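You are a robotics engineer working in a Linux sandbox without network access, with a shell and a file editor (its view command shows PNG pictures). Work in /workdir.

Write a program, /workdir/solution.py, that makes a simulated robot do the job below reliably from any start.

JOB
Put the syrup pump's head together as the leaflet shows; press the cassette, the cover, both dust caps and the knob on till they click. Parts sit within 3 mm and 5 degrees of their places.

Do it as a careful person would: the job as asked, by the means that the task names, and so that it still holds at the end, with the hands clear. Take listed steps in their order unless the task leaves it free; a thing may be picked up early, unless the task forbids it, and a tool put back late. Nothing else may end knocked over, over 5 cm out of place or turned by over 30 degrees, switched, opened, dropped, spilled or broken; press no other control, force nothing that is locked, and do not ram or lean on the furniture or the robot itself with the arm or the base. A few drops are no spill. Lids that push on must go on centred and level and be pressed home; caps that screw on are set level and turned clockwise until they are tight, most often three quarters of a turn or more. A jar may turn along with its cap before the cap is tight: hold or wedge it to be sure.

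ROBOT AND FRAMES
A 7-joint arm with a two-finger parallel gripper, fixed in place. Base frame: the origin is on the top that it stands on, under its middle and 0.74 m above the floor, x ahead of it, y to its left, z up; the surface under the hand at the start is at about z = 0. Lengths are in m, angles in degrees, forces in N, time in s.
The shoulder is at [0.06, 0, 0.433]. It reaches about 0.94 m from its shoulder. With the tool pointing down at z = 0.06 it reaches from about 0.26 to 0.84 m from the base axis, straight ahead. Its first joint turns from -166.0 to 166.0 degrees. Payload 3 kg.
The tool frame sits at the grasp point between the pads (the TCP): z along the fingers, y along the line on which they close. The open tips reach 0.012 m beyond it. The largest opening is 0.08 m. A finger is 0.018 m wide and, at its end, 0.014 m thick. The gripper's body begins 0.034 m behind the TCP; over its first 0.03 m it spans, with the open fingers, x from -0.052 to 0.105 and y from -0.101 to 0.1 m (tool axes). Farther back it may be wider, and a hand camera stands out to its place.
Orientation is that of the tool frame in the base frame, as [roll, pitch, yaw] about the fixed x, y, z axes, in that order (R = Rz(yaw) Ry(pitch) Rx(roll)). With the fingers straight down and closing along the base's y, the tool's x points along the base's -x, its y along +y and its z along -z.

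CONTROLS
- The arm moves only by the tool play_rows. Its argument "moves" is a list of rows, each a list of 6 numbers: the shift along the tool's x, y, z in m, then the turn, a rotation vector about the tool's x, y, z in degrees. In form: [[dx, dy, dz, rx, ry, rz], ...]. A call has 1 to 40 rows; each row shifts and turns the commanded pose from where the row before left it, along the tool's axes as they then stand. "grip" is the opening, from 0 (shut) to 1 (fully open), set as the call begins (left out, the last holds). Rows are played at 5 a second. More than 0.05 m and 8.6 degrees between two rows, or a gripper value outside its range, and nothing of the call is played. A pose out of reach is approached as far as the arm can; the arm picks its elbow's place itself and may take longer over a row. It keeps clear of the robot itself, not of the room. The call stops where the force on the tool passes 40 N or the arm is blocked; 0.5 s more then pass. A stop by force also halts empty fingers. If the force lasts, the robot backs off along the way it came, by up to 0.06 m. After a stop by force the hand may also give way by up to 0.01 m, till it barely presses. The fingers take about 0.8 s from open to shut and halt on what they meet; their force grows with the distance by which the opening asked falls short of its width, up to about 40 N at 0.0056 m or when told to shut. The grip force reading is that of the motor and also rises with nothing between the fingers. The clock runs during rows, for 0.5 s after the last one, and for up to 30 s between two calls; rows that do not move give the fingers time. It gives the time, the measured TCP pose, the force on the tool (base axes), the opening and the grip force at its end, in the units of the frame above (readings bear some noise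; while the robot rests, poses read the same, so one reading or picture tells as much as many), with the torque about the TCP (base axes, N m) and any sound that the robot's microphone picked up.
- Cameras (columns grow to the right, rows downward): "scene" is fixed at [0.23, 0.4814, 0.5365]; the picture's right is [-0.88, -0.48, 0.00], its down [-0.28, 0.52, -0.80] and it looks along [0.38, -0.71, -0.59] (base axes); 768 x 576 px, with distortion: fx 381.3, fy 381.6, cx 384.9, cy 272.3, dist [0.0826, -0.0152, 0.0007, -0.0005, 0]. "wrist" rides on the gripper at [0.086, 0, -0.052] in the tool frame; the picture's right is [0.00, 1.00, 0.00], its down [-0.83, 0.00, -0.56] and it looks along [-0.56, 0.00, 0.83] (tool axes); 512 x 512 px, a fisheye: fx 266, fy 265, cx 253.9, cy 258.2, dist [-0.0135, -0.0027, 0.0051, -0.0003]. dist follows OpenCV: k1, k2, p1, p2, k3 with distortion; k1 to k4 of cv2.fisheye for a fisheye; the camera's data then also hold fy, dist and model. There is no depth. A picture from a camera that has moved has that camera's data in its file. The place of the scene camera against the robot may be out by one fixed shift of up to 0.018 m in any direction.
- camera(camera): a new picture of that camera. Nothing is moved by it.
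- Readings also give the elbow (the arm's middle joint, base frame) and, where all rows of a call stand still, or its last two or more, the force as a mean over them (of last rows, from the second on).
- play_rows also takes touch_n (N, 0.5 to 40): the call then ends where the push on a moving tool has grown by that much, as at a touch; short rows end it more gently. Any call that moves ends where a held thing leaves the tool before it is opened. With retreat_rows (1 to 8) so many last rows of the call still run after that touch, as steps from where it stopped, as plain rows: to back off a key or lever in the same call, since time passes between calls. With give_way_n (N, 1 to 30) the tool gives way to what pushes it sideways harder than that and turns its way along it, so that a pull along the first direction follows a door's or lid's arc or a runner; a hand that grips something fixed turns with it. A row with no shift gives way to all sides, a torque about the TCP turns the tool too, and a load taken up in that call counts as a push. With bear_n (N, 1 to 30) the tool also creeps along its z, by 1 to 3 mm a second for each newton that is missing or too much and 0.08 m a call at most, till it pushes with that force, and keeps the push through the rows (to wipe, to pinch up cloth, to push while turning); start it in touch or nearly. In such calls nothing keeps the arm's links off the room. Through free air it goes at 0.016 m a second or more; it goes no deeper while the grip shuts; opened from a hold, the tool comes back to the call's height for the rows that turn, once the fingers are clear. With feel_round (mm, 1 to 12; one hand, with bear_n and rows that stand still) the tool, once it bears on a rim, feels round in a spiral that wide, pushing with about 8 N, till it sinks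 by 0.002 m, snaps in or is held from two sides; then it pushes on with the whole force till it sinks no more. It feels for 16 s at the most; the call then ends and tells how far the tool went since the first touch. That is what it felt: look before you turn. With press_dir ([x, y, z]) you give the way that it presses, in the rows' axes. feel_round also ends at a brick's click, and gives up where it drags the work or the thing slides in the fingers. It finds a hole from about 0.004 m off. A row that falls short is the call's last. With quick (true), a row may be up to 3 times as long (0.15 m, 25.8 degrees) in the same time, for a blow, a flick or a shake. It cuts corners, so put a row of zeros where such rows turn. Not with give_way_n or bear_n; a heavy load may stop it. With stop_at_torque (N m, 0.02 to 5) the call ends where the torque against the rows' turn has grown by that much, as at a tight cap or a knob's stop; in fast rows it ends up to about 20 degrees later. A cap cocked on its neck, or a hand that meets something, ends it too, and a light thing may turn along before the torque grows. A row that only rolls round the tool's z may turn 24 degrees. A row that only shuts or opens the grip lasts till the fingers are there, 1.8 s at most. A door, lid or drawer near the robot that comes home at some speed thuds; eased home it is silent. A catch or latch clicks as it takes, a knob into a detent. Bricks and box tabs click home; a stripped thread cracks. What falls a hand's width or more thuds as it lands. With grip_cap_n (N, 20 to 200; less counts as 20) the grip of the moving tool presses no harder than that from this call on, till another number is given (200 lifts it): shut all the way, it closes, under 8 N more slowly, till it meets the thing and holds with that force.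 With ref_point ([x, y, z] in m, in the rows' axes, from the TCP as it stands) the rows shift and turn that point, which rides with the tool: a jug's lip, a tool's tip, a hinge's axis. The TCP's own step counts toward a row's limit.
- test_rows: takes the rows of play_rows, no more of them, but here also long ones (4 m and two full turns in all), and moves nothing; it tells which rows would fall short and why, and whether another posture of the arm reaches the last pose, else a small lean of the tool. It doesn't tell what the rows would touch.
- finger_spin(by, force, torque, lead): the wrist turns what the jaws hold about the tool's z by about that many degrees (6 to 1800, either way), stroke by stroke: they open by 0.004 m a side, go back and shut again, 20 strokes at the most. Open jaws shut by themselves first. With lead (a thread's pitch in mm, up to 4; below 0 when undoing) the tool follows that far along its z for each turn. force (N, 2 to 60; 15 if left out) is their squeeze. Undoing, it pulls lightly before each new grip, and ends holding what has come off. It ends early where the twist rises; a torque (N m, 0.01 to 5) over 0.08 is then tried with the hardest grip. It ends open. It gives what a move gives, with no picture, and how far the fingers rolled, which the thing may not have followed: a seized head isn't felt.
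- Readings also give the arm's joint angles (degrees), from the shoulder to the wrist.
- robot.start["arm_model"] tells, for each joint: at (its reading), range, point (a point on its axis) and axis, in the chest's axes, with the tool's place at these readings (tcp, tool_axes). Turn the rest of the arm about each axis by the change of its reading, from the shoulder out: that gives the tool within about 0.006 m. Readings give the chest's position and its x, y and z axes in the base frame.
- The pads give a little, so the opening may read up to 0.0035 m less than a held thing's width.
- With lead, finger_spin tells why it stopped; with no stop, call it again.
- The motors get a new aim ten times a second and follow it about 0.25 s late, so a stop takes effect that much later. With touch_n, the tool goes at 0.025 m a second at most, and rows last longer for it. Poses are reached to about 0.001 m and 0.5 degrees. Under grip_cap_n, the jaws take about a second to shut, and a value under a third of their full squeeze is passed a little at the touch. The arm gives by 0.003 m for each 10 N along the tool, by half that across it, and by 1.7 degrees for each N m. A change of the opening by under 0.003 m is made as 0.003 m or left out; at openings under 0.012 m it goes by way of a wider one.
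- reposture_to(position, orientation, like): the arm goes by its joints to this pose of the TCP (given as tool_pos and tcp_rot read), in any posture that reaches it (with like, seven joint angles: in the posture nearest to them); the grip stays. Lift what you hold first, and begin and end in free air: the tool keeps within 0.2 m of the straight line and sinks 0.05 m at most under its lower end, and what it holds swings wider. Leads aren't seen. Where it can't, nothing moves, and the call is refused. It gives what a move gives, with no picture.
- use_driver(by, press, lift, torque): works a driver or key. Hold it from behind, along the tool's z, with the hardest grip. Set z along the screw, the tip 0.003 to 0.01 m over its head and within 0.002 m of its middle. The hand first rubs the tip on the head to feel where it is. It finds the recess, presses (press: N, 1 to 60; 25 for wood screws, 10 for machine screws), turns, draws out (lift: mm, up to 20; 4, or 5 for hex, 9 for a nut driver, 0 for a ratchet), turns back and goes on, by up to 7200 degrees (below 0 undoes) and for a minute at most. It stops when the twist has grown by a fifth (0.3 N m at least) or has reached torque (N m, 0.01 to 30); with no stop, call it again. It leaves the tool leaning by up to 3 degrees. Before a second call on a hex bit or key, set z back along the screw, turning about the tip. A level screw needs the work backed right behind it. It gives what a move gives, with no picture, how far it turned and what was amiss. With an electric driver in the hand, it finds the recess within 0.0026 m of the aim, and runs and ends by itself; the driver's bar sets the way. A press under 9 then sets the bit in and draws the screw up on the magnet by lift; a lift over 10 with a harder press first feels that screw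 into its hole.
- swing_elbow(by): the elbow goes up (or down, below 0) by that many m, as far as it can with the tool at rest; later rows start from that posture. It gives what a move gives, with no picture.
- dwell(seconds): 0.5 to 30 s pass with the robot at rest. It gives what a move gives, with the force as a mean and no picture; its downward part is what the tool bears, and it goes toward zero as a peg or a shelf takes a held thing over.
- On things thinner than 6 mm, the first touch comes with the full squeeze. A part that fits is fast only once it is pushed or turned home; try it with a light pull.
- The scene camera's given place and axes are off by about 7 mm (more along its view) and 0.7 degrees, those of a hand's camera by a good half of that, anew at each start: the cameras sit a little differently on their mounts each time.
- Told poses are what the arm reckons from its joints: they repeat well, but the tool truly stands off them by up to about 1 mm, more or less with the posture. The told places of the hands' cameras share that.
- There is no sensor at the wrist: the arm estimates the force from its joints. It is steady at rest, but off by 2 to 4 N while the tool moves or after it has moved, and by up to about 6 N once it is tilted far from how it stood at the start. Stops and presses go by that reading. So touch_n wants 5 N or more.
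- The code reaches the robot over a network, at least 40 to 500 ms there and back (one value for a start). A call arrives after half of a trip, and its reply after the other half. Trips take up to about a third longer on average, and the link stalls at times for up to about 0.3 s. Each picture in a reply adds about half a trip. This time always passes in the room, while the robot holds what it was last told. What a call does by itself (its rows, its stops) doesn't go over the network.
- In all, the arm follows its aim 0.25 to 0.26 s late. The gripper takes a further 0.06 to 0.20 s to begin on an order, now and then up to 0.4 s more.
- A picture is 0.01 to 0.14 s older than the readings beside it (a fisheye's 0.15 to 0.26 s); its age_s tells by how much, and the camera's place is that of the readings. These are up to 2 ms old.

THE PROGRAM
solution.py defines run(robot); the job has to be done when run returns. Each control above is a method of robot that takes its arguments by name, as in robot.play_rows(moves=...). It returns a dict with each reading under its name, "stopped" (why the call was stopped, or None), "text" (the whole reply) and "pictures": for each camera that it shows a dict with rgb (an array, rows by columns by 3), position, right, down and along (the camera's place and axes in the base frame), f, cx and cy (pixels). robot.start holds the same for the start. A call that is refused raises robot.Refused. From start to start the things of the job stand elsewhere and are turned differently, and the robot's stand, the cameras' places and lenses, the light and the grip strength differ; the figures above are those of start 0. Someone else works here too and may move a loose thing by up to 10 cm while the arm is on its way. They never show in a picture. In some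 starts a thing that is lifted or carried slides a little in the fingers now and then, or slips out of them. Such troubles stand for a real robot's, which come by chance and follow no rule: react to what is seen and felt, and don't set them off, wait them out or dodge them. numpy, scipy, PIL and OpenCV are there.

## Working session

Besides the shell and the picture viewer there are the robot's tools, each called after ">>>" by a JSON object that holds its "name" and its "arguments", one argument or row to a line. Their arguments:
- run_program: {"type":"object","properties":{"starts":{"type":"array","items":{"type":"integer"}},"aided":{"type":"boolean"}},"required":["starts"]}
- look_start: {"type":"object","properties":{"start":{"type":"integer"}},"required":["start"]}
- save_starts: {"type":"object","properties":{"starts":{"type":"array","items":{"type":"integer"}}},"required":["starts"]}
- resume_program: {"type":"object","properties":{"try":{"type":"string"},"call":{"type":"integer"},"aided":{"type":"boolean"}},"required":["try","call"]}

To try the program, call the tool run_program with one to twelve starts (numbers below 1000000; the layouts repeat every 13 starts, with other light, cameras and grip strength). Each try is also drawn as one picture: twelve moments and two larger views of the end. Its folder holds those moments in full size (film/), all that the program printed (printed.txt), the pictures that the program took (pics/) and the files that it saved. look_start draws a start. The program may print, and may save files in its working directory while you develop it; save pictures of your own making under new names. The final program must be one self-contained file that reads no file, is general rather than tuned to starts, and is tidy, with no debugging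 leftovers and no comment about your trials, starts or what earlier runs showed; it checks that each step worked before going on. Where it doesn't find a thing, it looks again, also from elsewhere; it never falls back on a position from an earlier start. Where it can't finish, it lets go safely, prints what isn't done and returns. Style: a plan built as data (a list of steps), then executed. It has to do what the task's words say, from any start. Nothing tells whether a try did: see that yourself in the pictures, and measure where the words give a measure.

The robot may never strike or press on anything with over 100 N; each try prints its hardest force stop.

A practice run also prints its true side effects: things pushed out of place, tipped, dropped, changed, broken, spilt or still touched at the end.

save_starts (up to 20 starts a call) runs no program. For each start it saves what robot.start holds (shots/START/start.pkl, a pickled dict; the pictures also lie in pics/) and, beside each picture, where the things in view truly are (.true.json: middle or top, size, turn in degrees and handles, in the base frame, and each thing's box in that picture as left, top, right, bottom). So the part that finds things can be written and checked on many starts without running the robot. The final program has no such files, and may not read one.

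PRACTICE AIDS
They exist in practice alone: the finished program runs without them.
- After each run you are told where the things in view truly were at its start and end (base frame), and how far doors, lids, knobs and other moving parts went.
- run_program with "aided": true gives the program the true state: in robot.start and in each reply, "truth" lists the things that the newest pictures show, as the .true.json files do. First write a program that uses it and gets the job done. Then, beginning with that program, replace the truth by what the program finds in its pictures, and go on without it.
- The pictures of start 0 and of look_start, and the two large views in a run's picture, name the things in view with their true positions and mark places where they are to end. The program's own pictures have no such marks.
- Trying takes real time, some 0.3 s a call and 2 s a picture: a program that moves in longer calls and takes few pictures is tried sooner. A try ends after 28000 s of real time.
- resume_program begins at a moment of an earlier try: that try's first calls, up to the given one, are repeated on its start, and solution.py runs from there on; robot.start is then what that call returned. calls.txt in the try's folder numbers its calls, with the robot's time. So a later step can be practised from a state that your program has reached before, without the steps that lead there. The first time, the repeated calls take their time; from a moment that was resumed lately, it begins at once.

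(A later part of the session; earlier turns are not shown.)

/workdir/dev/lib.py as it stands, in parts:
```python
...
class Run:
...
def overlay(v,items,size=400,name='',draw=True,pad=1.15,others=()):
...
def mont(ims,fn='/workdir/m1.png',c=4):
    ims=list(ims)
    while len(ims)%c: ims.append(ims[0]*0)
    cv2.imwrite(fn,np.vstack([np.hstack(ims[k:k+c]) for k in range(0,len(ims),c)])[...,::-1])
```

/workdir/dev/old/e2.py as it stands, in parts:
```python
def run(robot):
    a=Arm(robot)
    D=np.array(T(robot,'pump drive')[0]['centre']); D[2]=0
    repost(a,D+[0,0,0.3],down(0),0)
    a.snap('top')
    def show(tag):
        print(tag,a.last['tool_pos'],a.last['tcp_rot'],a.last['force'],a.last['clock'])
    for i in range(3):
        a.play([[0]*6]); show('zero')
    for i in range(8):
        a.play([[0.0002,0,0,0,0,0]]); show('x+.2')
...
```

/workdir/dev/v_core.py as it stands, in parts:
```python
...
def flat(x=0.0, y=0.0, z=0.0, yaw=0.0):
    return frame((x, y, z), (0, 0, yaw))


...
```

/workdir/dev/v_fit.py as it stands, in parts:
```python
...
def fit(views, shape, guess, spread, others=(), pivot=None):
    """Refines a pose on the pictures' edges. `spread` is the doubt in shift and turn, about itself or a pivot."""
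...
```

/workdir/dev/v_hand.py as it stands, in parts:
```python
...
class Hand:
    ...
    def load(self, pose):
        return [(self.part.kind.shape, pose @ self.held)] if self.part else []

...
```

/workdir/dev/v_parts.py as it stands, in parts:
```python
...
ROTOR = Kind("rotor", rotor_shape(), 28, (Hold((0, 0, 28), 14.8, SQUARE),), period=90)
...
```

```bash
cd /workdir/runs/008_start5; wc -l printed.txt; grep -v '^   \. ' printed.txt | cut -c1-250 | head -190
```

```text
479 printed.txt
   view 0
   view 1
  drive (516.62 -129.44 71.79 yaw 178.93 tilt 0.00) 0.78
  drive (544.52 -59.66 72.71 yaw -86.54 tilt 0.00) 0.34
  drive (476.91 -95.32 72.31 yaw 0.83 tilt 0.00) 0.23
  drive (508.97 -119.11 72.27 yaw 89.37 tilt 0.00) 0.19
   view 2
  cal (516.55 -128.71 69.88 yaw 178.69 tilt 0.27) 0.9956896305084229
   view 3
  cal (521.45 -130.86 70.03 yaw 178.69 tilt 0.29) 1.0
   view 4
  cal (526.28 -127.28 69.96 yaw 178.73 tilt 0.25) 1.0
   view 5
  cal (525.25 -121.75 70.18 yaw 178.67 tilt 0.46) 1.0
   view 6
  cal (519.90 -119.71 70.50 yaw 178.72 tilt 0.24) 0.9998396039009094
   view 7
  cal (515.78 -122.97 69.70 yaw 178.61 tilt 0.47) 0.9468256831169128
  cal [ 0.99 -3.24 -4.87 -0.05  0.23  0.37 -3.29 -4.54 -0.44] [ 0.83 -0.39  0.  ] 0.15748513372428383
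   view 8
  loose [('rotor', 673, -116, 10, 1.57), ('star plate', 768, -118, 18, 1.63), ('roller', 715, -6, 11, 1.67), ('roller', 661, -5, 10, 1.65), ('roller', 771, -7, 9, 1.56), ('roller', 606, -3, 10, 1.58), ('roller', 779, -129, 9, 1.12)]
   view 9
  loose [('rotor', 673, -116, 10, 1.57), ('star plate', 768, -118, 18, 1.63), ('roller', 715, -6, 11, 1.67), ('roller', 661, -5, 10, 1.65), ('roller', 771, -7, 9, 1.56), ('roller', 606, -3, 10, 1.58), ('roller', 779, -129, 9, 1.12), ('cassette', 293,
== rotor onto the shaft
   view 10
   view 11
  part (673.64 -114.98 10.05 yaw 179.76 tilt 0.00) -> (673.69 -114.30 10.41 yaw 178.90 tilt 0.00) [0.47, 0.8]
   view 12 [pump rotor in tool [ 0.4  0.5 12.3] tilt 0]
  held [-0.08  0.   29.08] -> [-0.16 -0.47 29.06] [-0.38 -0.18 -0.36] 0.74
   view 13 [pump rotor in tool [ 0.8  0.5 12.7] tilt 0]
  base (520.00 -124.96 72.30 yaw 178.50 tilt 0.00) -> (520.10 -125.07 72.47 yaw 178.50 tilt 0.00) 1.0
   view 14 [pump rotor in tool [ 0.5 -0.2 12.3] tilt 0]
  base (520.13 -125.07 72.49 yaw 178.49 tilt 0.00) [1.0, 0.42]
  held [-0.16 -0.47 29.06] -> [-0.11 -0.56 28.96] [ 0.01 -0.34  0.58] 0.62
   view 15 [pump rotor in tool [ 0.8  0.6 12.5] tilt 0]
  gap 1.653619329941705
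  gap 1.65 push -0.2
   view 16 [pump rotor in tool [ 0.8  0.5 12.5] tilt 0]
   view 17
  seated (-0.31 -0.78 1.22 yaw -0.55 tilt 2.45) 0.7
== first roller onto its pin
   view 18
   view 19
  part (714.82 -5.74 9.82 yaw 178.49 tilt 0.00) -> (714.89 -5.75 9.57 yaw 178.49 tilt 0.00) [0.92, 0.38]
first roller onto its pin: the roller is not where it was
== first roller onto its pin
   view 20
   view 21
  part (714.76 -5.82 9.99 yaw 178.49 tilt 0.00) -> (714.86 -5.82 9.65 yaw 178.49 tilt 0.00) [0.93, 0.33]
first roller onto its pin: the roller is not where it was
== first roller onto its pin
   view 22
   view 23
  part (714.61 -5.88 9.81 yaw 178.49 tilt 0.00) -> (714.65 -5.93 9.87 yaw 178.49 tilt 0.00) [0.98, 0.38]
first roller onto its pin: the roller is not where it was
== first roller onto its pin
   view 24
   view 25
  part (714.81 -5.93 9.88 yaw 178.49 tilt 0.00) -> (714.90 -5.94 9.64 yaw 178.49 tilt 0.00) [0.94, 0.34]
first roller onto its pin: the roller is not where it was
== first roller onto its pin
   view 26
   view 27
  part (714.83 -5.91 9.93 yaw 178.49 tilt 0.00) -> (714.97 -5.90 9.44 yaw 178.49 tilt 0.00) [0.93, 0.59]
   view 28 [pump roller in tool [-40.1 -38.8  14.2] tilt 0]
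  held [-0.32  0.   16.26] -> [-0.66  0.   15.6 ] [ 0.22 -1.92 -0.  ] 0.84
   view 29 [pump roller in tool [-1.3 -1.   6.2] tilt 0]
  base (520.13 -125.07 72.79 yaw 178.49 tilt 0.00) -> (519.72 -124.78 73.78 yaw 178.88 tilt 0.00) 0.71
   view 30 [pump roller in tool [-0.7 -0.5  6.2] tilt 2]
  base (519.80 -124.95 73.93 yaw 179.44 tilt 0.00) [0.7, 0.44]
  held [-0.66  0.   15.6 ] -> [-0.94 -0.55 14.97] [ 0.05 -1.66 -0.  ] 0.82
   view 31 [pump roller in tool [-1.5 -0.5  5.6] tilt 2]
  gap 0.5573350424754011
  gap 0.56 push 1.0
   view 32 [pump roller in tool [-1.1 -0.6  6.4] tilt 2]
   view 33
  seated (-0.15 0.12 2.07 yaw -0.00 tilt 2.00) 0.95
== second roller onto its pin
   view 34
   view 35
  part (659.95 -5.27 10.23 yaw 178.49 tilt 0.00) -> (660.02 -5.22 9.93 yaw 178.49 tilt 0.00) [0.88, 0.29]
second roller onto its pin: the roller is not where it was
== second roller onto its pin
   view 36
   view 37
  part (660.10 -5.38 10.15 yaw 178.49 tilt 0.00) -> (660.21 -5.30 9.81 yaw 178.49 tilt 0.00) [0.85, 0.43]
   view 38 [pump roller in tool [-1.1 -0.6  6.8] tilt 0]
  held [-0.84  0.   15.79] -> [-1.15 -0.51 15.56] [ 0.09 -1.8   0.  ] 0.73
   view 39 [pump roller in tool [-1.1 -0.   6.3] tilt 0]
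  base (519.80 -124.95 73.93 yaw 179.44 tilt 0.00) -> (520.61 -124.47 74.10 yaw 177.86 tilt 0.00) 0.71
   view 40 [pump roller in tool [-21.3  18.4  44.1] tilt 0]
  base (520.91 -124.33 74.11 yaw 179.00 tilt 0.00) [0.71, 0.57]
  held [-1.15 -0.51 15.56] -> [-1.05 -0.68 15.6 ] [0.35 0.56 0.  ] 0.66
   view 41 [pump roller in tool [-21.4  18.9  32.5] tilt 0]
  gap 0.8054975122815478
  gap 0.81 push 0.8
   view 42 [pump roller in tool [-21.1  19.4   6.2] tilt 0]
   view 43
  seated (-0.09 0.12 0.59 yaw 0.00 tilt 0.91) 0.75
== third roller onto its pin
   view 44
   view 45
  part (770.38 -6.23 10.06 yaw 178.49 tilt 0.00) -> (770.39 -6.15 10.14 yaw 178.49 tilt 0.00) [0.94, 0.48]
   view 46 [pump roller in tool [-0.3  0.8  7.4] tilt 0]
  held [-0.86 -0.   15.96] -> [-0.95 -0.78 16.42] [ 0.48 -0.48  0.  ] 0.78
   view 47 [pump roller in tool [-0.3  0.4  7.3] tilt 0]
  base (520.91 -124.33 74.11 yaw 179.00 tilt 0.00) -> (520.66 -125.01 73.80 yaw 176.08 tilt 0.00) 0.7
   view 48 [pump roller in tool [-0.4  0.3  7.1] tilt 0]
  base (520.56 -124.94 74.01 yaw 176.29 tilt 0.00) [0.7, 0.28]
  held [-0.95 -0.78 16.42] -> [-0.99 -0.91 16.41] [-0.27 -0.21  0.  ] 0.65
   view 49 [pump roller in tool [-1.  -0.   7.6] tilt 0]
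  gap 0.7529543541340757
  gap 0.75 push 1.6
   view 50 [pump roller in tool [-0.4 -0.1  7.5] tilt 0]
   view 51
  seated (-0.06 0.49 0.66 yaw -0.00 tilt 0.82) 0.86
== fourth roller onto its pin
   view 52
   view 53
  part (605.30 -3.47 10.91 yaw 178.49 tilt 0.00) -> (605.07 -3.56 10.40 yaw 178.49 tilt 0.00) [0.83, 0.37]
fourth roller onto its pin: the roller is not where it was
== fourth roller onto its pin
   view 54
   view 55
  part (605.14 -3.48 10.71 yaw 178.49 tilt 0.00) -> (605.01 -3.48 10.79 yaw 178.49 tilt 0.00) [0.86, 0.4]
fourth roller onto its pin: the roller is not where it was
== fourth roller onto its pin
   view 56
   view 57
  part (605.06 -3.60 10.09 yaw 178.49 tilt 0.00) -> (604.90 -3.60 10.53 yaw 178.49 tilt 0.00) [0.88, 0.48]
   view 58 [pump roller in tool [-1.   0.4  8.1] tilt 0]
  held [-0.73 -0.   17.16] -> [-1.06 -1.3  17.05] [-1.09 -1.68 -0.  ] 0.77
   view 59 [pump roller in tool [-1.9  0.1  8.1] tilt 0]
  base (520.56 -124.94 74.01 yaw 176.29 tilt 0.00) -> (520.21 -124.33 74.07 yaw 173.18 tilt 0.00) 0.6
   view 60 [pump roller in tool [-22.6  19.6  46.3] tilt 0]
  base (520.08 -124.40 74.08 yaw 173.90 tilt 0.00) [0.57, 0.52]
  held [-1.06 -1.3  17.05] -> [-1.09 -1.   17.29] [ 0.23 -0.17  0.  ] 0.79
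   view 61 [pump roller in tool [-22.6  20.   34.3] tilt 0]
  gap 1.3610198590366878
  gap 1.36 push 0.7
   view 62 [pump roller in tool [-22.   20.1   8. ] tilt 0]
   view 63
  seated (-0.02 -0.13 0.86 yaw 0.00 tilt 0.98) 0.81
== star plate over the pins
   view 64
   view 65
  part (768.61 -116.36 18.82 yaw 178.52 tilt 0.00) -> (768.75 -116.39 18.88 yaw 178.56 tilt 0.00) [0.97, 0.79]
   view 66 [star plate in tool [ 0.7 -0.5  6.8] tilt 0]
  held [0.88 0.   9.12] -> [ 0.9  -0.22  9.48] [-0.49  0.08  0.56] 0.89
   view 67 [star plate in tool [-0.1  0.1  7.3] tilt 0]
  base (520.08 -124.40 74.08 yaw 173.90 tilt 0.00) -> (520.14 -124.56 73.93 yaw 171.25 tilt 0.00) 0.63
   view 68 [star plate in tool [ 0.3 -0.5  7.1] tilt 0]
  base (520.27 -124.58 74.04 yaw 171.69 tilt 0.00) [0.65, 0.62]
  held [ 0.9  -0.22  9.48] -> [ 0.89 -0.11  8.77] [0.22 0.25 0.41] 0.83
   view 69 [star plate in tool [ 0.2 -0.6  7. ] tilt 0]
  gap 3.275655013332994
  gap 3.28 push 2.5
  gap 3.18 push 4.4
  gap 3.18 push 10.1
  gap 3.08 push 12.0
  gap 3.08 push 18.2
   view 70 [star plate in tool [ 0.  -0.4  6.9] tilt 0]
   view 71
  seated (-0.23 0.04 0.61 yaw -0.55 tilt 0.24) 0.65
== cassette onto the posts
   view 72
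   view 73
  part (292.93 -119.02 9.52 yaw 178.49 tilt 0.00) -> (292.74 -118.85 10.01 yaw 178.55 tilt 0.00) [0.86, 0.62]
   view 74 [tube cassette in tool [ 1.7 42.8 10.8] tilt 0]
  held [ 0.84 50.5  35.7 ] -> [ 0.79 50.13 35.03] [-0.23 -0.22  0.15] 0.89
   view 75 [tube cassette in tool [ 2.3 42.1  9.7] tilt 0]
  base (520.13 -125.07 72.49 yaw 178.49 tilt 0.00) -> (520.30 -125.24 72.23 yaw 178.51 tilt 0.00) 1.0
   view 76 [tube cassette in tool [ 1.9 42.7 10.8] tilt 0]
  base (520.08 -124.96 71.69 yaw 178.63 tilt 0.00) [0.94, 0.79]
  held [ 0.79 50.13 35.03] -> [ 0.74 50.11 34.95] [ 0.12 -0.01  0.01] 0.82
   view 77 [tube cassette in tool [ 1.5 42.1 10.1] tilt 0]
  gap 1.7982807519431248
  gap 1.8 push 2.7
  gap 1.8 push 3.2
  gap 1.6 push 8.4
  gap 1.6 push 10.5
  gap 1.2 push 13.4
  gap 0.7 push 15.6
  gap 0.7 push 21.1
  gap 0.7 push 23.8
  gap 0.7 push 29.6
  gap 0.7 push 32.4
  gap 0.7 push 35.2
   view 78 [tube cassette in tool [ 2.  43.2  9.8] tilt 1]
   view 79
```

View /workdir/runs/008_start5/film.png

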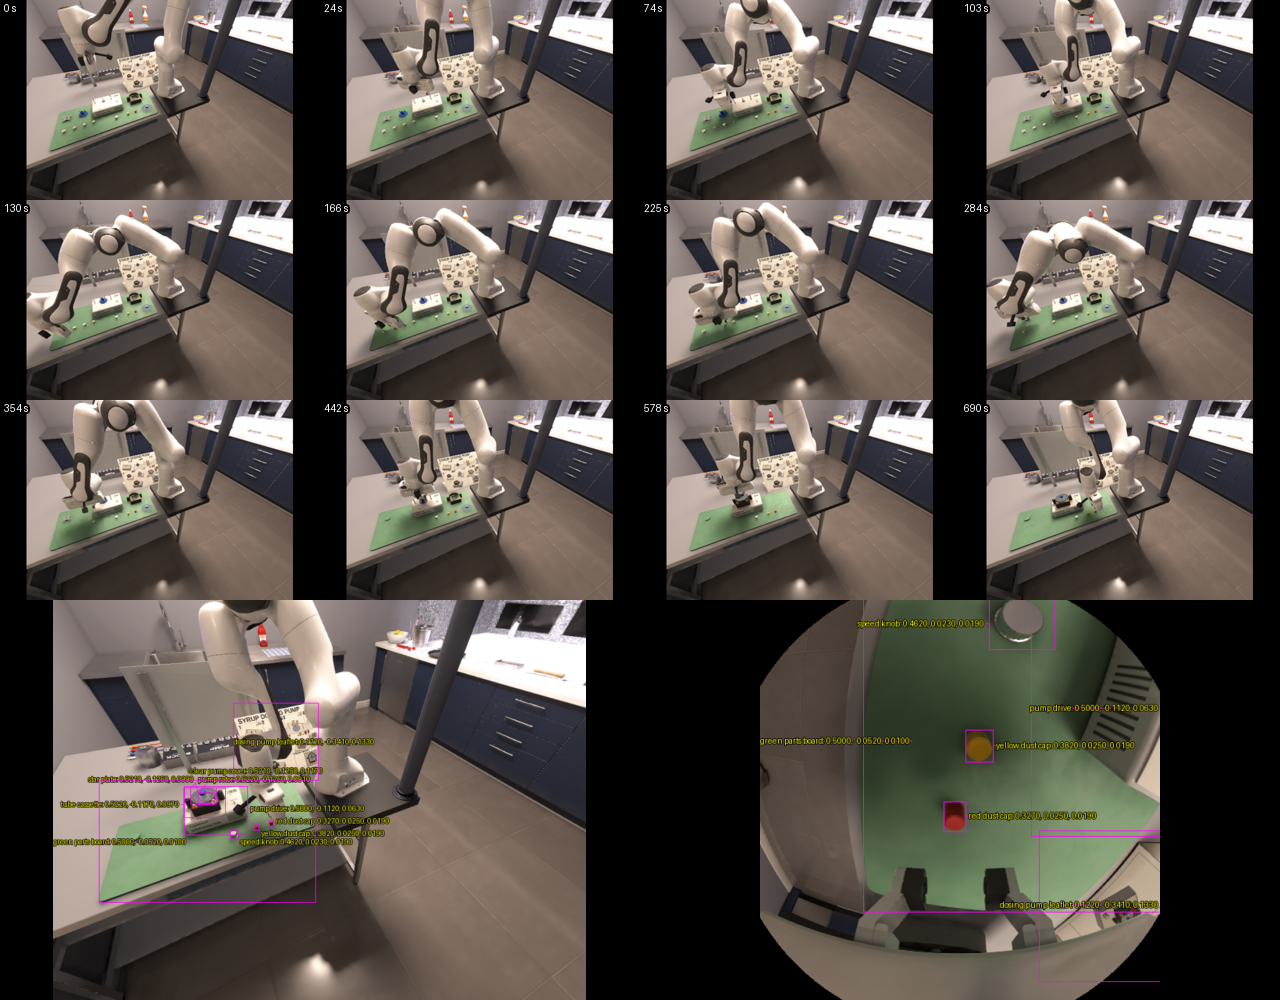

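```bash
cd /workdir/runs/008_start5; grep -n -i 'click\|sound\|heard' printed.txt | cut -c1-260 | head; awk '/== star/,/== red/' printed.txt | cut -c1-215
```

```text
402:   . t591.0 p[ 521.4 -124.8  129.7] e[ 0.3 -0.9  9. ] r[-0.1  0.  -0. ] F[-6.7 -1.4 20.6] o21.0 J[-28, 26, 10, 139, -21, 16, 92] heard: snap
404:   . t592.4 p[ 520.8 -124.8  128.4] e[-0.3 -0.9  9.2] r[-0.1  0.  -0. ] F[-10.4  -1.8  24. ] o21.0 J[-28, 26, 10, 139, -21, 16, 92] heard: snap
== star plate over the pins
   . t416.1 p[ 698.1 -115.6   88.4] e[-0.1  0.5 -1.3] r[ 0.1  0.4 -0.2] F[-0.7 -1.1  0.4] o21.7 J[-38, 55, 30, 98, -40, 39, -165]
   view 64
   . t419.8 p[ 698.1 -115.7   88.4] e[-0.1  0.4 -1.3] r[ 0.1  0.3 -0.2] F[-0.8 -1.1  0.3] o45.7 J[-38, 55, 30, 98, -40, 39, -165]
   . t424.4 p[ 768.5 -115.5   51.5] e[-0.1  0.9 -2.3] r[ 0.   0.3 -0. ] F[-0.1 -0.8  1. ] o45.7 J[-20, 65, 14, 76, -19, 42, -88]
   view 65
  part (768.61 -116.36 18.82 yaw 178.52 tilt 0.00) -> (768.75 -116.39 18.88 yaw 178.56 tilt 0.00) [0.97, 0.79]
   . t428.0 p[ 768.5 -115.5   28. ] e[-0.3  0.9 -1.9] r[ 0.   0.3 -0.1] F[ 1.3 -1.3 -0.2] o45.7 J[-20, 68, 13, 73, -19, 41, -88]
   . t430.0 p[ 768.5 -115.5   28.1] e[-0.3  0.9 -1.8] r[ 0.   0.3 -0.1] F[ 1.4 -1.1  0. ] o36.2 J[-20, 68, 13, 73, -19, 41, -88]
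   . t431.7 p[ 768.6 -115.3   35.8] e[-0.2  1.1 -2.1] r[ 0.   0.3 -0.1] F[ 1.2 -0.4 -1.8] o36.2 J[-20, 67, 14, 74, -19, 41, -88]
   view 66 [star plate in tool [ 0.7 -0.5  6.8] tilt 0]
  held [0.88 0.   9.12] -> [ 0.9  -0.22  9.48] [-0.49  0.08  0.56] 0.89
   . t436.6 p[527.1 -54.1 133.3] e[ 0.2  0.6 -0.8] r[-0.1  0.4  0.1] F[ 1.6 -0.6 -0.4] o36.2 J[-25, 25, 14, 140, -21, 17, -75]
   view 67 [star plate in tool [-0.1  0.1  7.3] tilt 0]
  base (520.08 -124.40 74.08 yaw 173.90 tilt 0.00) -> (520.14 -124.56 73.93 yaw 171.25 tilt 0.00) 0.63
   . t440.1 p[ 520.5 -122.6  131.1] e[ 0.5  1.  -0.6] r[-0.3  0.1 -0.1] F[ 1.4 -0.3  1.2] o36.2 J[-32, 26, 13, 139, -21, 17, -81]
   view 68 [star plate in tool [ 0.3 -0.5  7.1] tilt 0]
  base (520.27 -124.58 74.04 yaw 171.69 tilt 0.00) [0.65, 0.62]
  held [ 0.9  -0.22  9.48] -> [ 0.89 -0.11  8.77] [0.22 0.25 0.41] 0.83
   . t442.4 p[ 520.3 -121.9  119.6] e[ 0.2  1.8 -0.7] r[-0.3  0.1 -0.1] F[ 1.4 -0.6  0.4] o36.2 J[-30, 27, 12, 139, -22, 15, -81]
   . t444.3 p[ 520.4 -123.7  120. ] e[ 0.4  1.2 -0.8] r[-0.4  0.2 -0.1] F[ 0.  -0.4 -0.5] o36.2 J[-31, 27, 12, 139, -22, 15, -81]
   view 69 [star plate in tool [ 0.2 -0.6  7. ] tilt 0]
   . t447.6 p[ 520.5 -123.8  109.1] e[0.5 1.1 4.8] r[-0.4  0.2 -0.1] F[0.9 0.3 2. ] o36.2 J[-30, 29, 11, 138, -23, 14, -80] stopped in row 10: the force on the tool changed by as much as was asked; the commanded pos
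  gap 3.275655013332994
  gap 3.28 push 2.5
   . t449.0 p[ 520.  -123.6  109. ] e[-0.5  0.2  1.4] r[-0. -0.  0.] F[ 1.5 -0.2  3.9] o36.2 J[-30, 29, 11, 138, -23, 14, -80]
  gap 3.18 push 4.4
   . t450.5 p[ 520.5 -123.8  109. ] e[0.  0.  2.9] r[-0. -0.  0.] F[-1.   0.5  9.6] o36.2 J[-30, 29, 11, 138, -23, 14, -80]
  gap 3.18 push 10.1
   . t451.9 p[ 520.5 -123.8  108.9] e[0.  0.  4.3] r[-0. -0.  0.] F[ 0.1 -0.2 11.5] o36.2 J[-30, 29, 11, 138, -23, 14, -80]
  gap 3.08 push 12.0
   . t453.4 p[ 520.6 -123.9  108.9] e[ 0.1 -0.1  5.8] r[ 0.   0.1 -0. ] F[-3.9  1.1 17.7] o36.2 J[-30, 29, 11, 138, -23, 14, -80]
  gap 3.08 push 18.2
   view 70 [star plate in tool [ 0.  -0.4  6.9] tilt 0]
   . t455.3 p[ 520.  -123.6  109.1] e[-0.5  0.2  0.2] r[-0. -0.  0.] F[ 3.  -1.   2.2] o36.2 J[-30, 29, 11, 138, -23, 14, -80]
   . t457.3 p[ 520.  -123.6  109. ] e[-0.5  0.2  0.1] r[-0. -0.  0.] F[1.2 0.2 1.8] o43.2 J[-30, 29, 11, 138, -23, 14, -80]
   . t459.6 p[ 519.7 -123.5  144. ] e[-0.8  0.3  0.1] r[-0. -0.  0.] F[-0.1 -1.8 -0.2] o43.2 J[-33, 23, 15, 140, -20, 18, -83]
   view 71
  seated (-0.23 0.04 0.61 yaw -0.55 tilt 0.24) 0.65
== cassette onto the posts
   . t464.6 p[ 362.  -120.7  115.2] e[-0.5  0.3  0.3] r[0.2 0.1 0.1] F[ 1.1 -1.7  1.1] o43.2 J[-22, 17, 1, 165, 4, -2, -23]
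   view 72
   . t468.2 p[ 362.  -120.7  115.2] e[-0.5  0.3  0.3] r[0.2 0.1 0.1] F[ 0.9 -1.6  1.2] o29.3 J[-22, 17, 1, 165, 4, -2, -23]
   . t475.1 p[293.2 -68.7  69.3] e[-1.1 -0.2  0.8] r[0.1 0.1 0.1] F[-1.1 -2.3  1.8] o29.3 J[16, 41, -39, 167, -52, -32, -146]
   view 73
  part (292.93 -119.02 9.52 yaw 178.49 tilt 0.00) -> (292.74 -118.85 10.01 yaw 178.55 tilt 0.00) [0.86, 0.62]
   . t479.4 p[293.2 -68.4  45.8] e[-0.8 -0.   0.8] r[0.1 0.1 0. ] F[ 0.8 -1.8  0.9] o29.3 J[1, 41, -21, 168, -28, -29, -169]
   . t481.6 p[293.2 -68.3  45.9] e[-0.8  0.1  0.9] r[0.1 0.1 0. ] F[ 0.8 -1.5  0.9] o18.7 J[1, 40, -21, 168, -28, -29, -169]
   . t483.2 p[292.4 -68.2  54. ] e[-1.6  0.2  1. ] r[0.2 0.1 0. ] F[ 0.1 -0.6 -0.8] o18.7 J[1, 38, -22, 169, -29, -28, -169]
   view 74 [tube cassette in tool [ 1.7 42.8 10.8] tilt 0]
  held [ 0.84 50.5  35.7 ] -> [ 0.79 50.13 35.03] [-0.23 -0.22  0.15] 0.89
   . t487.1 p[ 394.7 -106.9  132.9] e[-0.9  0.1  0.4] r[0.2 0.1 0. ] F[ 0.5 -0.8  0.5] o18.7 J[-38, 16, 12, 160, -34, 6, -172]
   view 75 [tube cassette in tool [ 2.3 42.1  9.7] tilt 0]
  base (520.13 -125.07 72.49 yaw 178.49 tilt 0.00) -> (520.30 -125.24 72.23 yaw 178.51 tilt 0.00) 1.0
   . t491.2 p[519.8 -74.4 166.2] e[-0.8  0.9  0.7] r[0.3 0.1 0.4] F[ 1.5 -1.2  0. ] o18.7 J[-39, 20, 26, 142, -23, 21, -172]
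   view 76 [tube cassette in tool [ 1.9 42.7 10.8] tilt 0]
  base (520.08 -124.96 71.69 yaw 178.63 tilt 0.00) [0.94, 0.79]
  held [ 0.79 50.13 35.03] -> [ 0.74 50.11 34.95] [ 0.12 -0.01  0.01] 0.82
   . t493.6 p[519.  -74.3 154.2] e[-1.2  0.7  0.7] r[0.3 0.1 0.3] F[ 1.5 -1.9 -0.4] o18.7 J[-38, 22, 24, 142, -25, 20, -170]
   . t495.3 p[520.5 -75.  153.6] e[-0.6  0.5  0.6] r[0.4 0.2 0.4] F[ 0.4 -1.5  1.1] o18.7 J[-38, 22, 24, 142, -25, 20, -170]
   . t496.9 p[520.4 -74.9 153.3] e[-0.5  0.7  0.4] r[0.3 0.2 0.3] F[ 0.5 -1.2  1.1] o18.7 J[-37, 22, 24, 142, -26, 20, -170]
   view 77 [tube cassette in tool [ 1.5 42.1 10.1] tilt 0]
   . t505.0 p[520.4 -74.1 108.8] e[-0.5  1.5  4.4] r[0.1 0.4 0.2] F[ 0.  -0.1  3.8] o18.7 J[-31, 30, 16, 139, -32, 15, -164] stopped in row 33: the force on the tool changed by as much as was asked; the commanded po
  gap 1.7982807519431248
  gap 1.8 push 2.7
   . t506.4 p[520.1 -74.3 108.8] e[-0.3 -0.2  1.5] r[0.  0.  0.1] F[-0.2  1.2  4.3] o18.7 J[-31, 30, 16, 139, -32, 15, -164]
  gap 1.8 push 3.2
   . t507.9 p[520.2 -74.2 108.6] e[-0.2 -0.1  2.8] r[-0.1 -0.1  0.1] F[-2.1  0.1  9.5] o18.7 J[-31, 30, 16, 139, -33, 15, -164]
  gap 1.6 push 8.4
   . t509.3 p[520.3 -74.2 108.6] e[-0.1 -0.1  4.3] r[-0.1 -0.1  0.1] F[-2.1  2.2 11.6] o18.7 J[-31, 30, 16, 139, -33, 15, -164]
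  gap 1.6 push 10.5
   . t510.7 p[520.7 -73.9 108.2] e[0.3 0.2 5.4] r[-0.3 -0.1  0.1] F[-3.5  1.7 14.5] o18.7 J[-31, 30, 16, 139, -33, 15, -164]
  gap 1.2 push 13.4
   . t512.2 p[520.8 -73.7 107.7] e[0.4 0.4 6.4] r[-0.4 -0.1  0.1] F[-4.8  2.  16.7] o18.7 J[-30, 30, 16, 139, -33, 15, -163]
  gap 0.7 push 15.6
   . t513.6 p[520.8 -73.7 107.7] e[0.4 0.4 7.9] r[-0.4 -0.1  0.2] F[-6.7  2.3 22.2] o18.7 J[-30, 30, 16, 139, -33, 15, -163]
  gap 0.7 push 21.1
   . t515.1 p[520.9 -73.7 107.7] e[0.5 0.4 9.4] r[-0.4 -0.1  0.2] F[-7.4  2.4 24.9] o18.7 J[-31, 30, 16, 139, -33, 15, -163]
  gap 0.7 push 23.8
   . t516.5 p[520.7 -73.7 107.7] e[ 0.3  0.4 10.9] r[-0.3 -0.2  0.2] F[-9.5  2.6 30.7] o18.7 J[-31, 30, 16, 139, -33, 15, -163]
  gap 0.7 push 29.6
   . t518.0 p[520.7 -73.7 107.7] e[ 0.3  0.4 12.4] r[-0.2 -0.2  0.2] F[-10.6   2.9  33.5] o18.7 J[-31, 30, 16, 139, -33, 15, -163]
  gap 0.7 push 32.4
   . t519.4 p[520.8 -73.8 107.7] e[ 0.4  0.3 13.9] r[-0.2 -0.3  0.2] F[-11.8   2.9  36.3] o18.7 J[-31, 30, 16, 139, -33, 14, -163]
  gap 0.7 push 35.2
   view 78 [tube cassette in tool [ 2.  43.2  9.8] tilt 1]
   . t521.4 p[520.3 -74.1 108.5] e[-0.1  0.   0.8] r[ 0.3 -0.4  0.2] F[-0.2 -0.2  3.4] o18.7 J[-32, 30, 17, 139, -33, 14, -164]
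   . t524.3 p[520.4 -74.  108.6] e[0.  0.1 0.9] r[ 0.3 -0.3  0.1] F[-1.  -1.1  0.5] o25.7 J[-32, 30, 17, 139, -33, 15, -164]
   . t526.5 p[519.6 -75.3 142.1] e[-0.8 -1.2 -0.6] r[ 0.3 -0.2  0.1] F[-0.9 -2.6  0. ] o25.7 J[-37, 24, 22, 141, -28, 18, -168]
   view 79
  seated (0.42 -0.53 1.82 yaw -0.10 tilt 0.27) 0.88
== cover onto the cassette
   . t533.4 p[297.5  59.9  64.1] e[-0.2 -0.7 -1.4] r[ 0.2 -0.4  0. ] F[ 0.6 -1.7  0.7] o25.7 J[0, 34, 18, 171, 23, -26, -34]
   view 80
   . t536.6 p[297.6  59.9  64.1] e[-0.1 -0.7 -1.4] r[ 0.2 -0.4  0. ] F[ 0.5 -1.6  1. ] o31.8 J[0, 34, 18, 171, 23, -26, -34]
   . t543.7 p[235.   26.2  59.3] e[-0.2 -0.6 -1.2] r[ 0.2 -0.4  0.3] F[ 0.4 -2.4  1.9] o31.8 J[7, 30, -12, 169, -53, -3, -161]
   view 81
  part (235.21 26.77 10.46 yaw 178.63 tilt 0.00) -> (235.20 26.79 10.50 yaw 178.63 tilt 0.00) [0.88, 0.49]
   . t548.8 p[235.7  26.2  35. ] e[ 0.5 -0.6 -1.5] r[ 0.3 -0.4  0.3] F[-0.4 -2.   1.4] o31.8 J[-42, 41, 22, 160, -143, 23, -89]
   . t550.8 p[235.7  26.2  35. ] e[ 0.5 -0.6 -1.5] r[ 0.3 -0.4  0.3] F[-0.6 -2.   1.4] o21.0 J[-42, 41, 22, 160, -143, 23, -89]
   . t552.5 p[235.6  25.8  42.9] e[ 0.4 -1.  -1.6] r[ 0.2 -0.4  0.3] F[-1.1 -1.8 -0.7] o21.0 J[-42, 39, 22, 160, -143, 22, -89]
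   view 82 [clear pump cover in tool [ 1.2  0.5 11.9] tilt 0]
  held [-0.37  0.   24.5 ] -> [ 0.36 -0.61 24.64] [ 0.06  2.27 -0.  ] 0.58
   . t562.3 p[ 498.2 -155.8  163.1] e[ 0.2 -0.6 -0.3] r[ 0.1 -0.6  0.5] F[-2.5 -1.6  1. ] o21.0 J[-42, 19, 19, 143, -19, 19, 62]
   . t564.5 p[ 519.9 -169.9  168.9] e[ 0.6  0.1 -0.8] r[ 0.2 -0.3  0.5] F[-0.8 -0.5  1.3] o21.0 J[-37, 20, 15, 138, -13, 22, 80]
   view 83 [clear pump cover in tool [-0.1  0.  11.9] tilt 1]
  base (520.08 -124.96 71.69 yaw 178.63 tilt 0.00) -> (520.01 -124.49 72.81 yaw 178.38 tilt 0.00) 0.93
   . t567.8 p[ 520.6 -124.3  149.1] e[-0.  -0.2 -0.5] r[ 0.4 -0.1  0.5] F[ 0.5 -0.8  1.3] o21.0 J[-31, 22, 13, 140, -20, 18, 91]
   view 84 [clear pump cover in tool [-0.4  0.4 11.1] tilt 2]
  base (519.94 -124.59 72.99 yaw 178.42 tilt 0.00) [0.91, 0.69]
  held [ 0.36 -0.61 24.64] -> [ 0.34 -0.52 24.2 ] [-0.05 -0.07 -0.  ] 0.53
   . t570.0 p[ 520.3 -124.6  137.6] e[-0.3 -0.4 -0.7] r[ 0.2 -0.5  0.4] F[ 1.  -0.8  1.8] o21.0 J[-29, 24, 11, 140, -21, 16, 92]
   . t572.1 p[ 521.  -123.8  138.8] e[ 0.2  0.1 -0. ] r[-0.  -0.4  0.3] F[ 0.8 -1.4  1.3] o21.0 J[-29, 24, 11, 140, -21, 17, 93]
   . t573.7 p[ 520.7 -124.6  138.2] e[ 0.2 -0.4 -0.3] r[-0.1 -0.4  0.4] F[-0.1 -1.1  2.6] o21.0 J[-29, 24, 11, 140, -21, 17, 93]
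   . t575.7 p[ 520.3 -124.6  137.8] e[-0.1 -0.7 -0.8] r[-0.2 -0.4  0.5] F[ 0.  -1.3  2. ] o21.0 J[-28, 24, 11, 140, -21, 17, 93]
   . t577.8 p[ 520.4 -123.9  138.6] e[-0.2 -0.2 -0.3] r[ 0.2 -0.6  0.5] F[ 0.5 -2.4  0.1] o21.0 J[-29, 24, 11, 140, -20, 17, 92]
   view 85 [clear pump cover in tool [ 0.2  0.6 11.6] tilt 2]
   . t580.9 p[ 521.1 -123.9  131.2] e[ 0.5 -0.2  3.3] r[ 0.4 -0.6  0.5] F[ 0.1 -2.6  0.2] o21.0 J[-29, 25, 11, 139, -20, 16, 92] stopped in row 9: the force on the tool changed by as much as was asked; the commanded
  gap 1.8782633607981722
  gap 1.88 push 0.1
   . t582.3 p[ 521.2 -124.   131.1] e[ 0.1 -0.1  1.4] r[ 0.1 -0.  -0. ] F[-0.3 -2.2  2.5] o21.0 J[-29, 25, 11, 139, -20, 16, 92]
  gap 1.78 push 2.4
   . t583.8 p[ 521.4 -124.1  131. ] e[ 0.3 -0.2  2.8] r[ 0.1  0.1 -0. ] F[-0.9 -1.9  5.2] o21.0 J[-29, 25, 11, 139, -20, 16, 92]
  gap 1.68 push 5.1
   . t585.2 p[ 521.7 -124.6  130.8] e[ 0.6 -0.7  4.1] r[ 0.1  0.1 -0. ] F[-2.9 -1.6 10.6] o21.0 J[-29, 26, 11, 139, -20, 16, 92]
  gap 1.48 push 10.5
   . t586.7 p[ 521.7 -124.7  130.8] e[ 0.6 -0.8  5.6] r[0. 0. 0.] F[-2.  -2.1 12.3] o21.0 J[-29, 26, 11, 139, -20, 16, 92]
  gap 1.48 push 12.2
   . t588.1 p[ 521.8 -124.8  130.6] e[ 0.7 -0.9  6.9] r[-0.  -0.1  0. ] F[-3.9 -1.8 17.2] o21.0 J[-29, 26, 10, 139, -20, 16, 92]
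  gap 1.28 push 17.1
   . t589.5 p[ 521.9 -124.9  130.5] e[ 0.8 -1.   8.3] r[-0.  -0.1  0. ] F[-5.1 -1.6 19.9] o21.0 J[-28, 26, 10, 139, -21, 16, 92]
  gap 1.18 push 19.8
   . t591.0 p[ 521.4 -124.8  129.7] e[ 0.3 -0.9  9. ] r[-0.1  0.  -0. ] F[-6.7 -1.4 20.6] o21.0 J[-28, 26, 10, 139, -21, 16, 92] heard: snap
  gap 0.38 push 20.5
   . t592.4 p[ 520.8 -124.8  128.4] e[-0.3 -0.9  9.2] r[-0.1  0.  -0. ] F[-10.4  -1.8  24. ] o21.0 J[-28, 26, 10, 139, -21, 16, 92] heard: snap
  gap -0.92 push 23.9
   . t593.9 p[ 520.9 -124.8  128.4] e[-0.2 -0.9 10.7] r[-0.1  0.  -0. ] F[-11.5  -1.6  26.7] o21.0 J[-28, 26, 10, 139, -21, 16, 92]
  gap -0.92 push 26.6
   . t595.3 p[ 520.9 -124.8  128.4] e[-0.2 -0.9 12.2] r[-0.1  0.  -0. ] F[-13.3  -1.   32.1] o21.0 J[-28, 26, 10, 139, -21, 16, 92]
  gap -0.92 push 32.0
   . t596.7 p[ 521.  -124.8  128.4] e[-0.1 -0.9 13.7] r[-0.1  0.  -0. ] F[-14.2  -0.6  34.6] o21.0 J[-28, 26, 10, 139, -21, 16, 92]
  gap -0.92 push 34.5
   view 86 [clear pump cover in tool [ 0.1 -0.  11.4] tilt 0]
   . t598.7 p[ 521.  -124.8  128.4] e[-0.1 -0.9  0. ] r[-0.1  0.  -0. ] F[-2.2 -3.8  1.3] o21.0 J[-28, 26, 10, 139, -21, 16, 92]
   . t600.7 p[ 521.4 -124.3  128.3] e[ 0.3 -0.4 -0.1] r[-0.1  0.  -0. ] F[-0.5 -1.6  0.2] o28.0 J[-28, 26, 10, 139, -20, 16, 92]
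   . t603.0 p[ 521.3 -124.5  163.6] e[ 0.2 -0.6  0.2] r[-0.1  0.  -0. ] F[-1.1 -0.6  0.4] o28.0 J[-30, 20, 13, 141, -17, 20, 89]
   view 87
  seated (-0.21 -0.00 -0.67 yaw 0.00 tilt 0.74) 0.75
== red cap onto the red port
```

```bash
cd /workdir/dev; cat > /tmp/t.py <<'E'
from lib import *
R=Run('/workdir/runs/008_start5')
for i in (13,17,29,33,39,43,47,51,59,63,67,70,71,75,78,79,83,87,99):
    d=pickle.load(open(R.f[i],'rb'))
    print(i,R.f[i].split('_')[-1][:-4],[(t['name'].split()[-1],t['centre'],t['yaw'],t['tilt']) for t in d['truth'] if t['name'] in('pump rotor','pump drive','star plate')])
ims=[]
for i in (29,30,59,60,67,68,71,79,83,84,87,95):
    v=R[i]; ims.append(cv2.putText(cv2.resize(v.rgb,(400,400)),v.name,(3,14),0,0.5,(255,255,0),1))
mont(ims)
E
cp /tmp/t.py t.py; python3 t.py
```

```text
13 rotoronto [('drive', [0.499, -0.112, 0.063], 179.0, 0), ('rotor', [0.396, -0.106, 0.121], 178.0, 0), ('plate', [0.769, -0.117, 0.021], 179.0, 0)]
17 rotoronto [('drive', [0.499, -0.112, 0.063], 179.0, 0), ('rotor', [0.521, -0.125, 0.091], 178.0, 0), ('plate', [0.769, -0.117, 0.021], 179.0, 0)]
29 firstroller [('drive', [0.499, -0.112, 0.063], 179.0, 0), ('rotor', [0.521, -0.125, 0.091], 178.0, 0), ('plate', [0.769, -0.117, 0.021], 179.0, 0)]
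33 firstroller [('drive', [0.499, -0.112, 0.063], 179.0, 0), ('rotor', [0.521, -0.124, 0.091], 179.0, 0), ('plate', [0.769, -0.117, 0.021], 179.0, 0)]
39 secondroller [('drive', [0.499, -0.112, 0.063], 179.0, 0), ('rotor', [0.521, -0.124, 0.091], 179.0, 0), ('plate', [0.769, -0.117, 0.021], 179.0, 0)]
43 secondroller [('drive', [0.499, -0.112, 0.063], 179.0, 0), ('rotor', [0.521, -0.125, 0.091], 178.0, 0), ('plate', [0.769, -0.117, 0.021], 179.0, 0)]
47 thirdroller [('drive', [0.499, -0.112, 0.063], 179.0, 0), ('rotor', [0.521, -0.125, 0.091], 178.0, 0), ('plate', [0.769, -0.117, 0.021], 179.0, 0)]
51 thirdroller [('drive', [0.499, -0.112, 0.063], 179.0, 0), ('rotor', [0.521, -0.125, 0.091], 172.0, 0), ('plate', [0.769, -0.117, 0.021], 179.0, 0)]
59 fourthroller [('drive', [0.499, -0.112, 0.063], 179.0, 0), ('rotor', [0.521, -0.125, 0.091], 172.0, 0), ('plate', [0.769, -0.117, 0.021], 179.0, 0)]
63 fourthroller [('drive', [0.499, -0.112, 0.063], 179.0, 0), ('rotor', [0.521, -0.125, 0.091], 172.0, 0), ('plate', [0.769, -0.117, 0.021], 179.0, 0)]
67 starplate [('drive', [0.499, -0.112, 0.063], 179.0, 0), ('rotor', [0.521, -0.125, 0.091], 172.0, 0), ('plate', [0.527, -0.054, 0.126], 175.0, 0)]
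70 starplate [('drive', [0.499, -0.112, 0.063], 179.0, 0), ('rotor', [0.521, -0.125, 0.091], 172.0, 0), ('plate', [0.521, -0.124, 0.102], 172.0, 0)]
71 starplate [('drive', [0.499, -0.112, 0.063], 179.0, 0), ('rotor', [0.521, -0.125, 0.091], 172.0, 0), ('plate', [0.521, -0.124, 0.099], 172.0, 0)]
75 cassetteonto [('drive', [0.499, -0.112, 0.063], 179.0, 0), ('rotor', [0.521, -0.125, 0.091], 172.0, 0), ('plate', [0.521, -0.124, 0.099], 172.0, 0)]
78 cassetteonto [('drive', [0.499, -0.112, 0.063], 179.0, 0), ('rotor', [0.521, -0.125, 0.091], 172.0, 0), ('plate', [0.521, -0.124, 0.099], 172.0, 0)]
79 cassetteonto [('drive', [0.499, -0.112, 0.063], 179.0, 0), ('rotor', [0.521, -0.125, 0.091], 175.0, 0), ('plate', [0.521, -0.125, 0.099], 175.0, 0)]
83 coveronto [('drive', [0.499, -0.112, 0.063], 179.0, 0), ('rotor', [0.521, -0.125, 0.091], 175.0, 0), ('plate', [0.521, -0.125, 0.099], 175.0, 0)]
87 coveronto [('drive', [0.5, -0.112, 0.063], 179.0, 0), ('rotor', [0.522, -0.125, 0.091], 175.0, 0), ('plate', [0.521, -0.125, 0.099], 175.0, 0)]
99 redcap [('drive', [0.5, -0.112, 0.063], 179.0, 0), ('rotor', [0.522, -0.125, 0.091], 175.0, 0), ('plate', [0.521, -0.125, 0.099], 175.0, 0)]
```

View /workdir/m1.png

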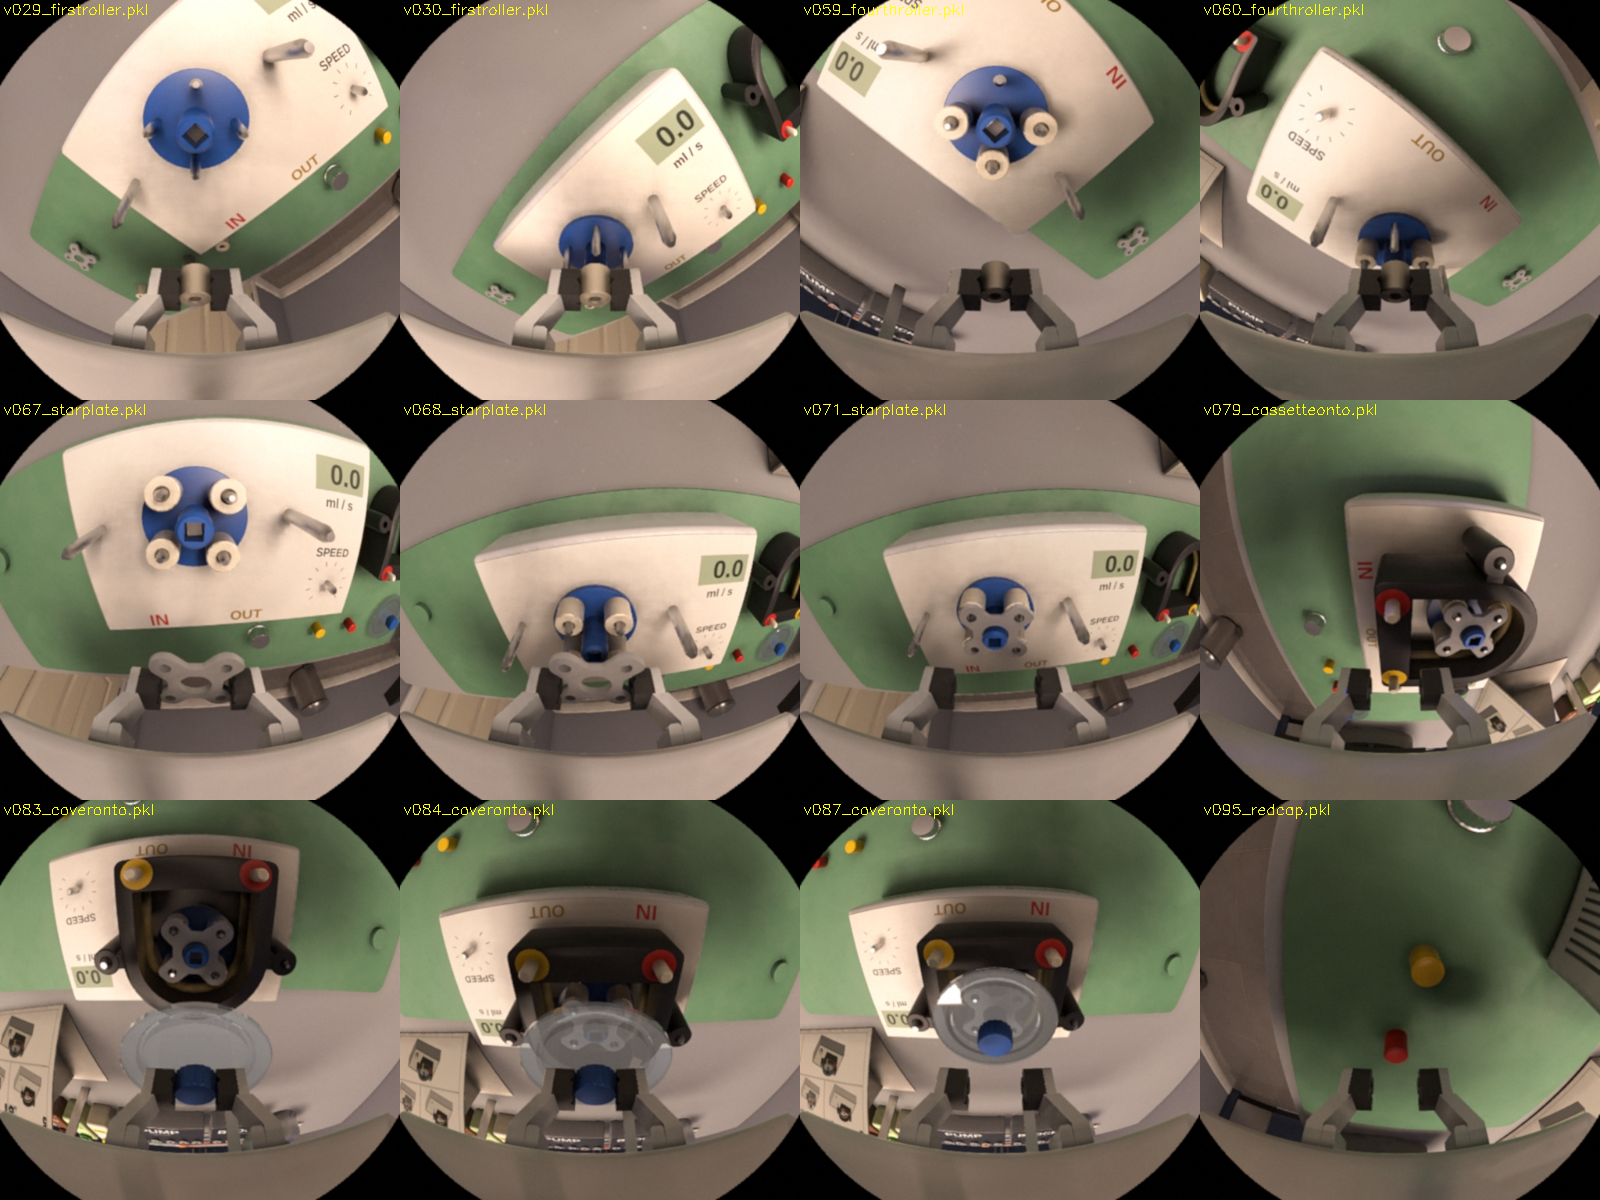

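```bash
cd /workdir/dev; cat > t.py <<'E'
from lib import *
R=Run('/workdir/runs/008_start5')
ims=[]
for i in (10,29,39,47,59,67):
    v=R[i]; d=pickle.load(open(R.f[i],'rb')); t=[t for t in d['truth'] if t['name']=='pump rotor'][0]
    g=flat(t['centre'][0]*1000-0.7,t['centre'][1]*1000,t['centre'][2]*1000-17,t['yaw']-0.4)
    P=fit([v],ROTOR.shape,g,(2,2,0.3,0,0,0.01))
    ims+=[overlay(v,[(ROTOR.shape,P)],size=500,draw=False)]
    if i in (29,47): ims+=[overlay(v,[(ROTOR.shape,P)],size=500)]
mont(ims)
E
python3 t.py
```

```text
(no output)
```

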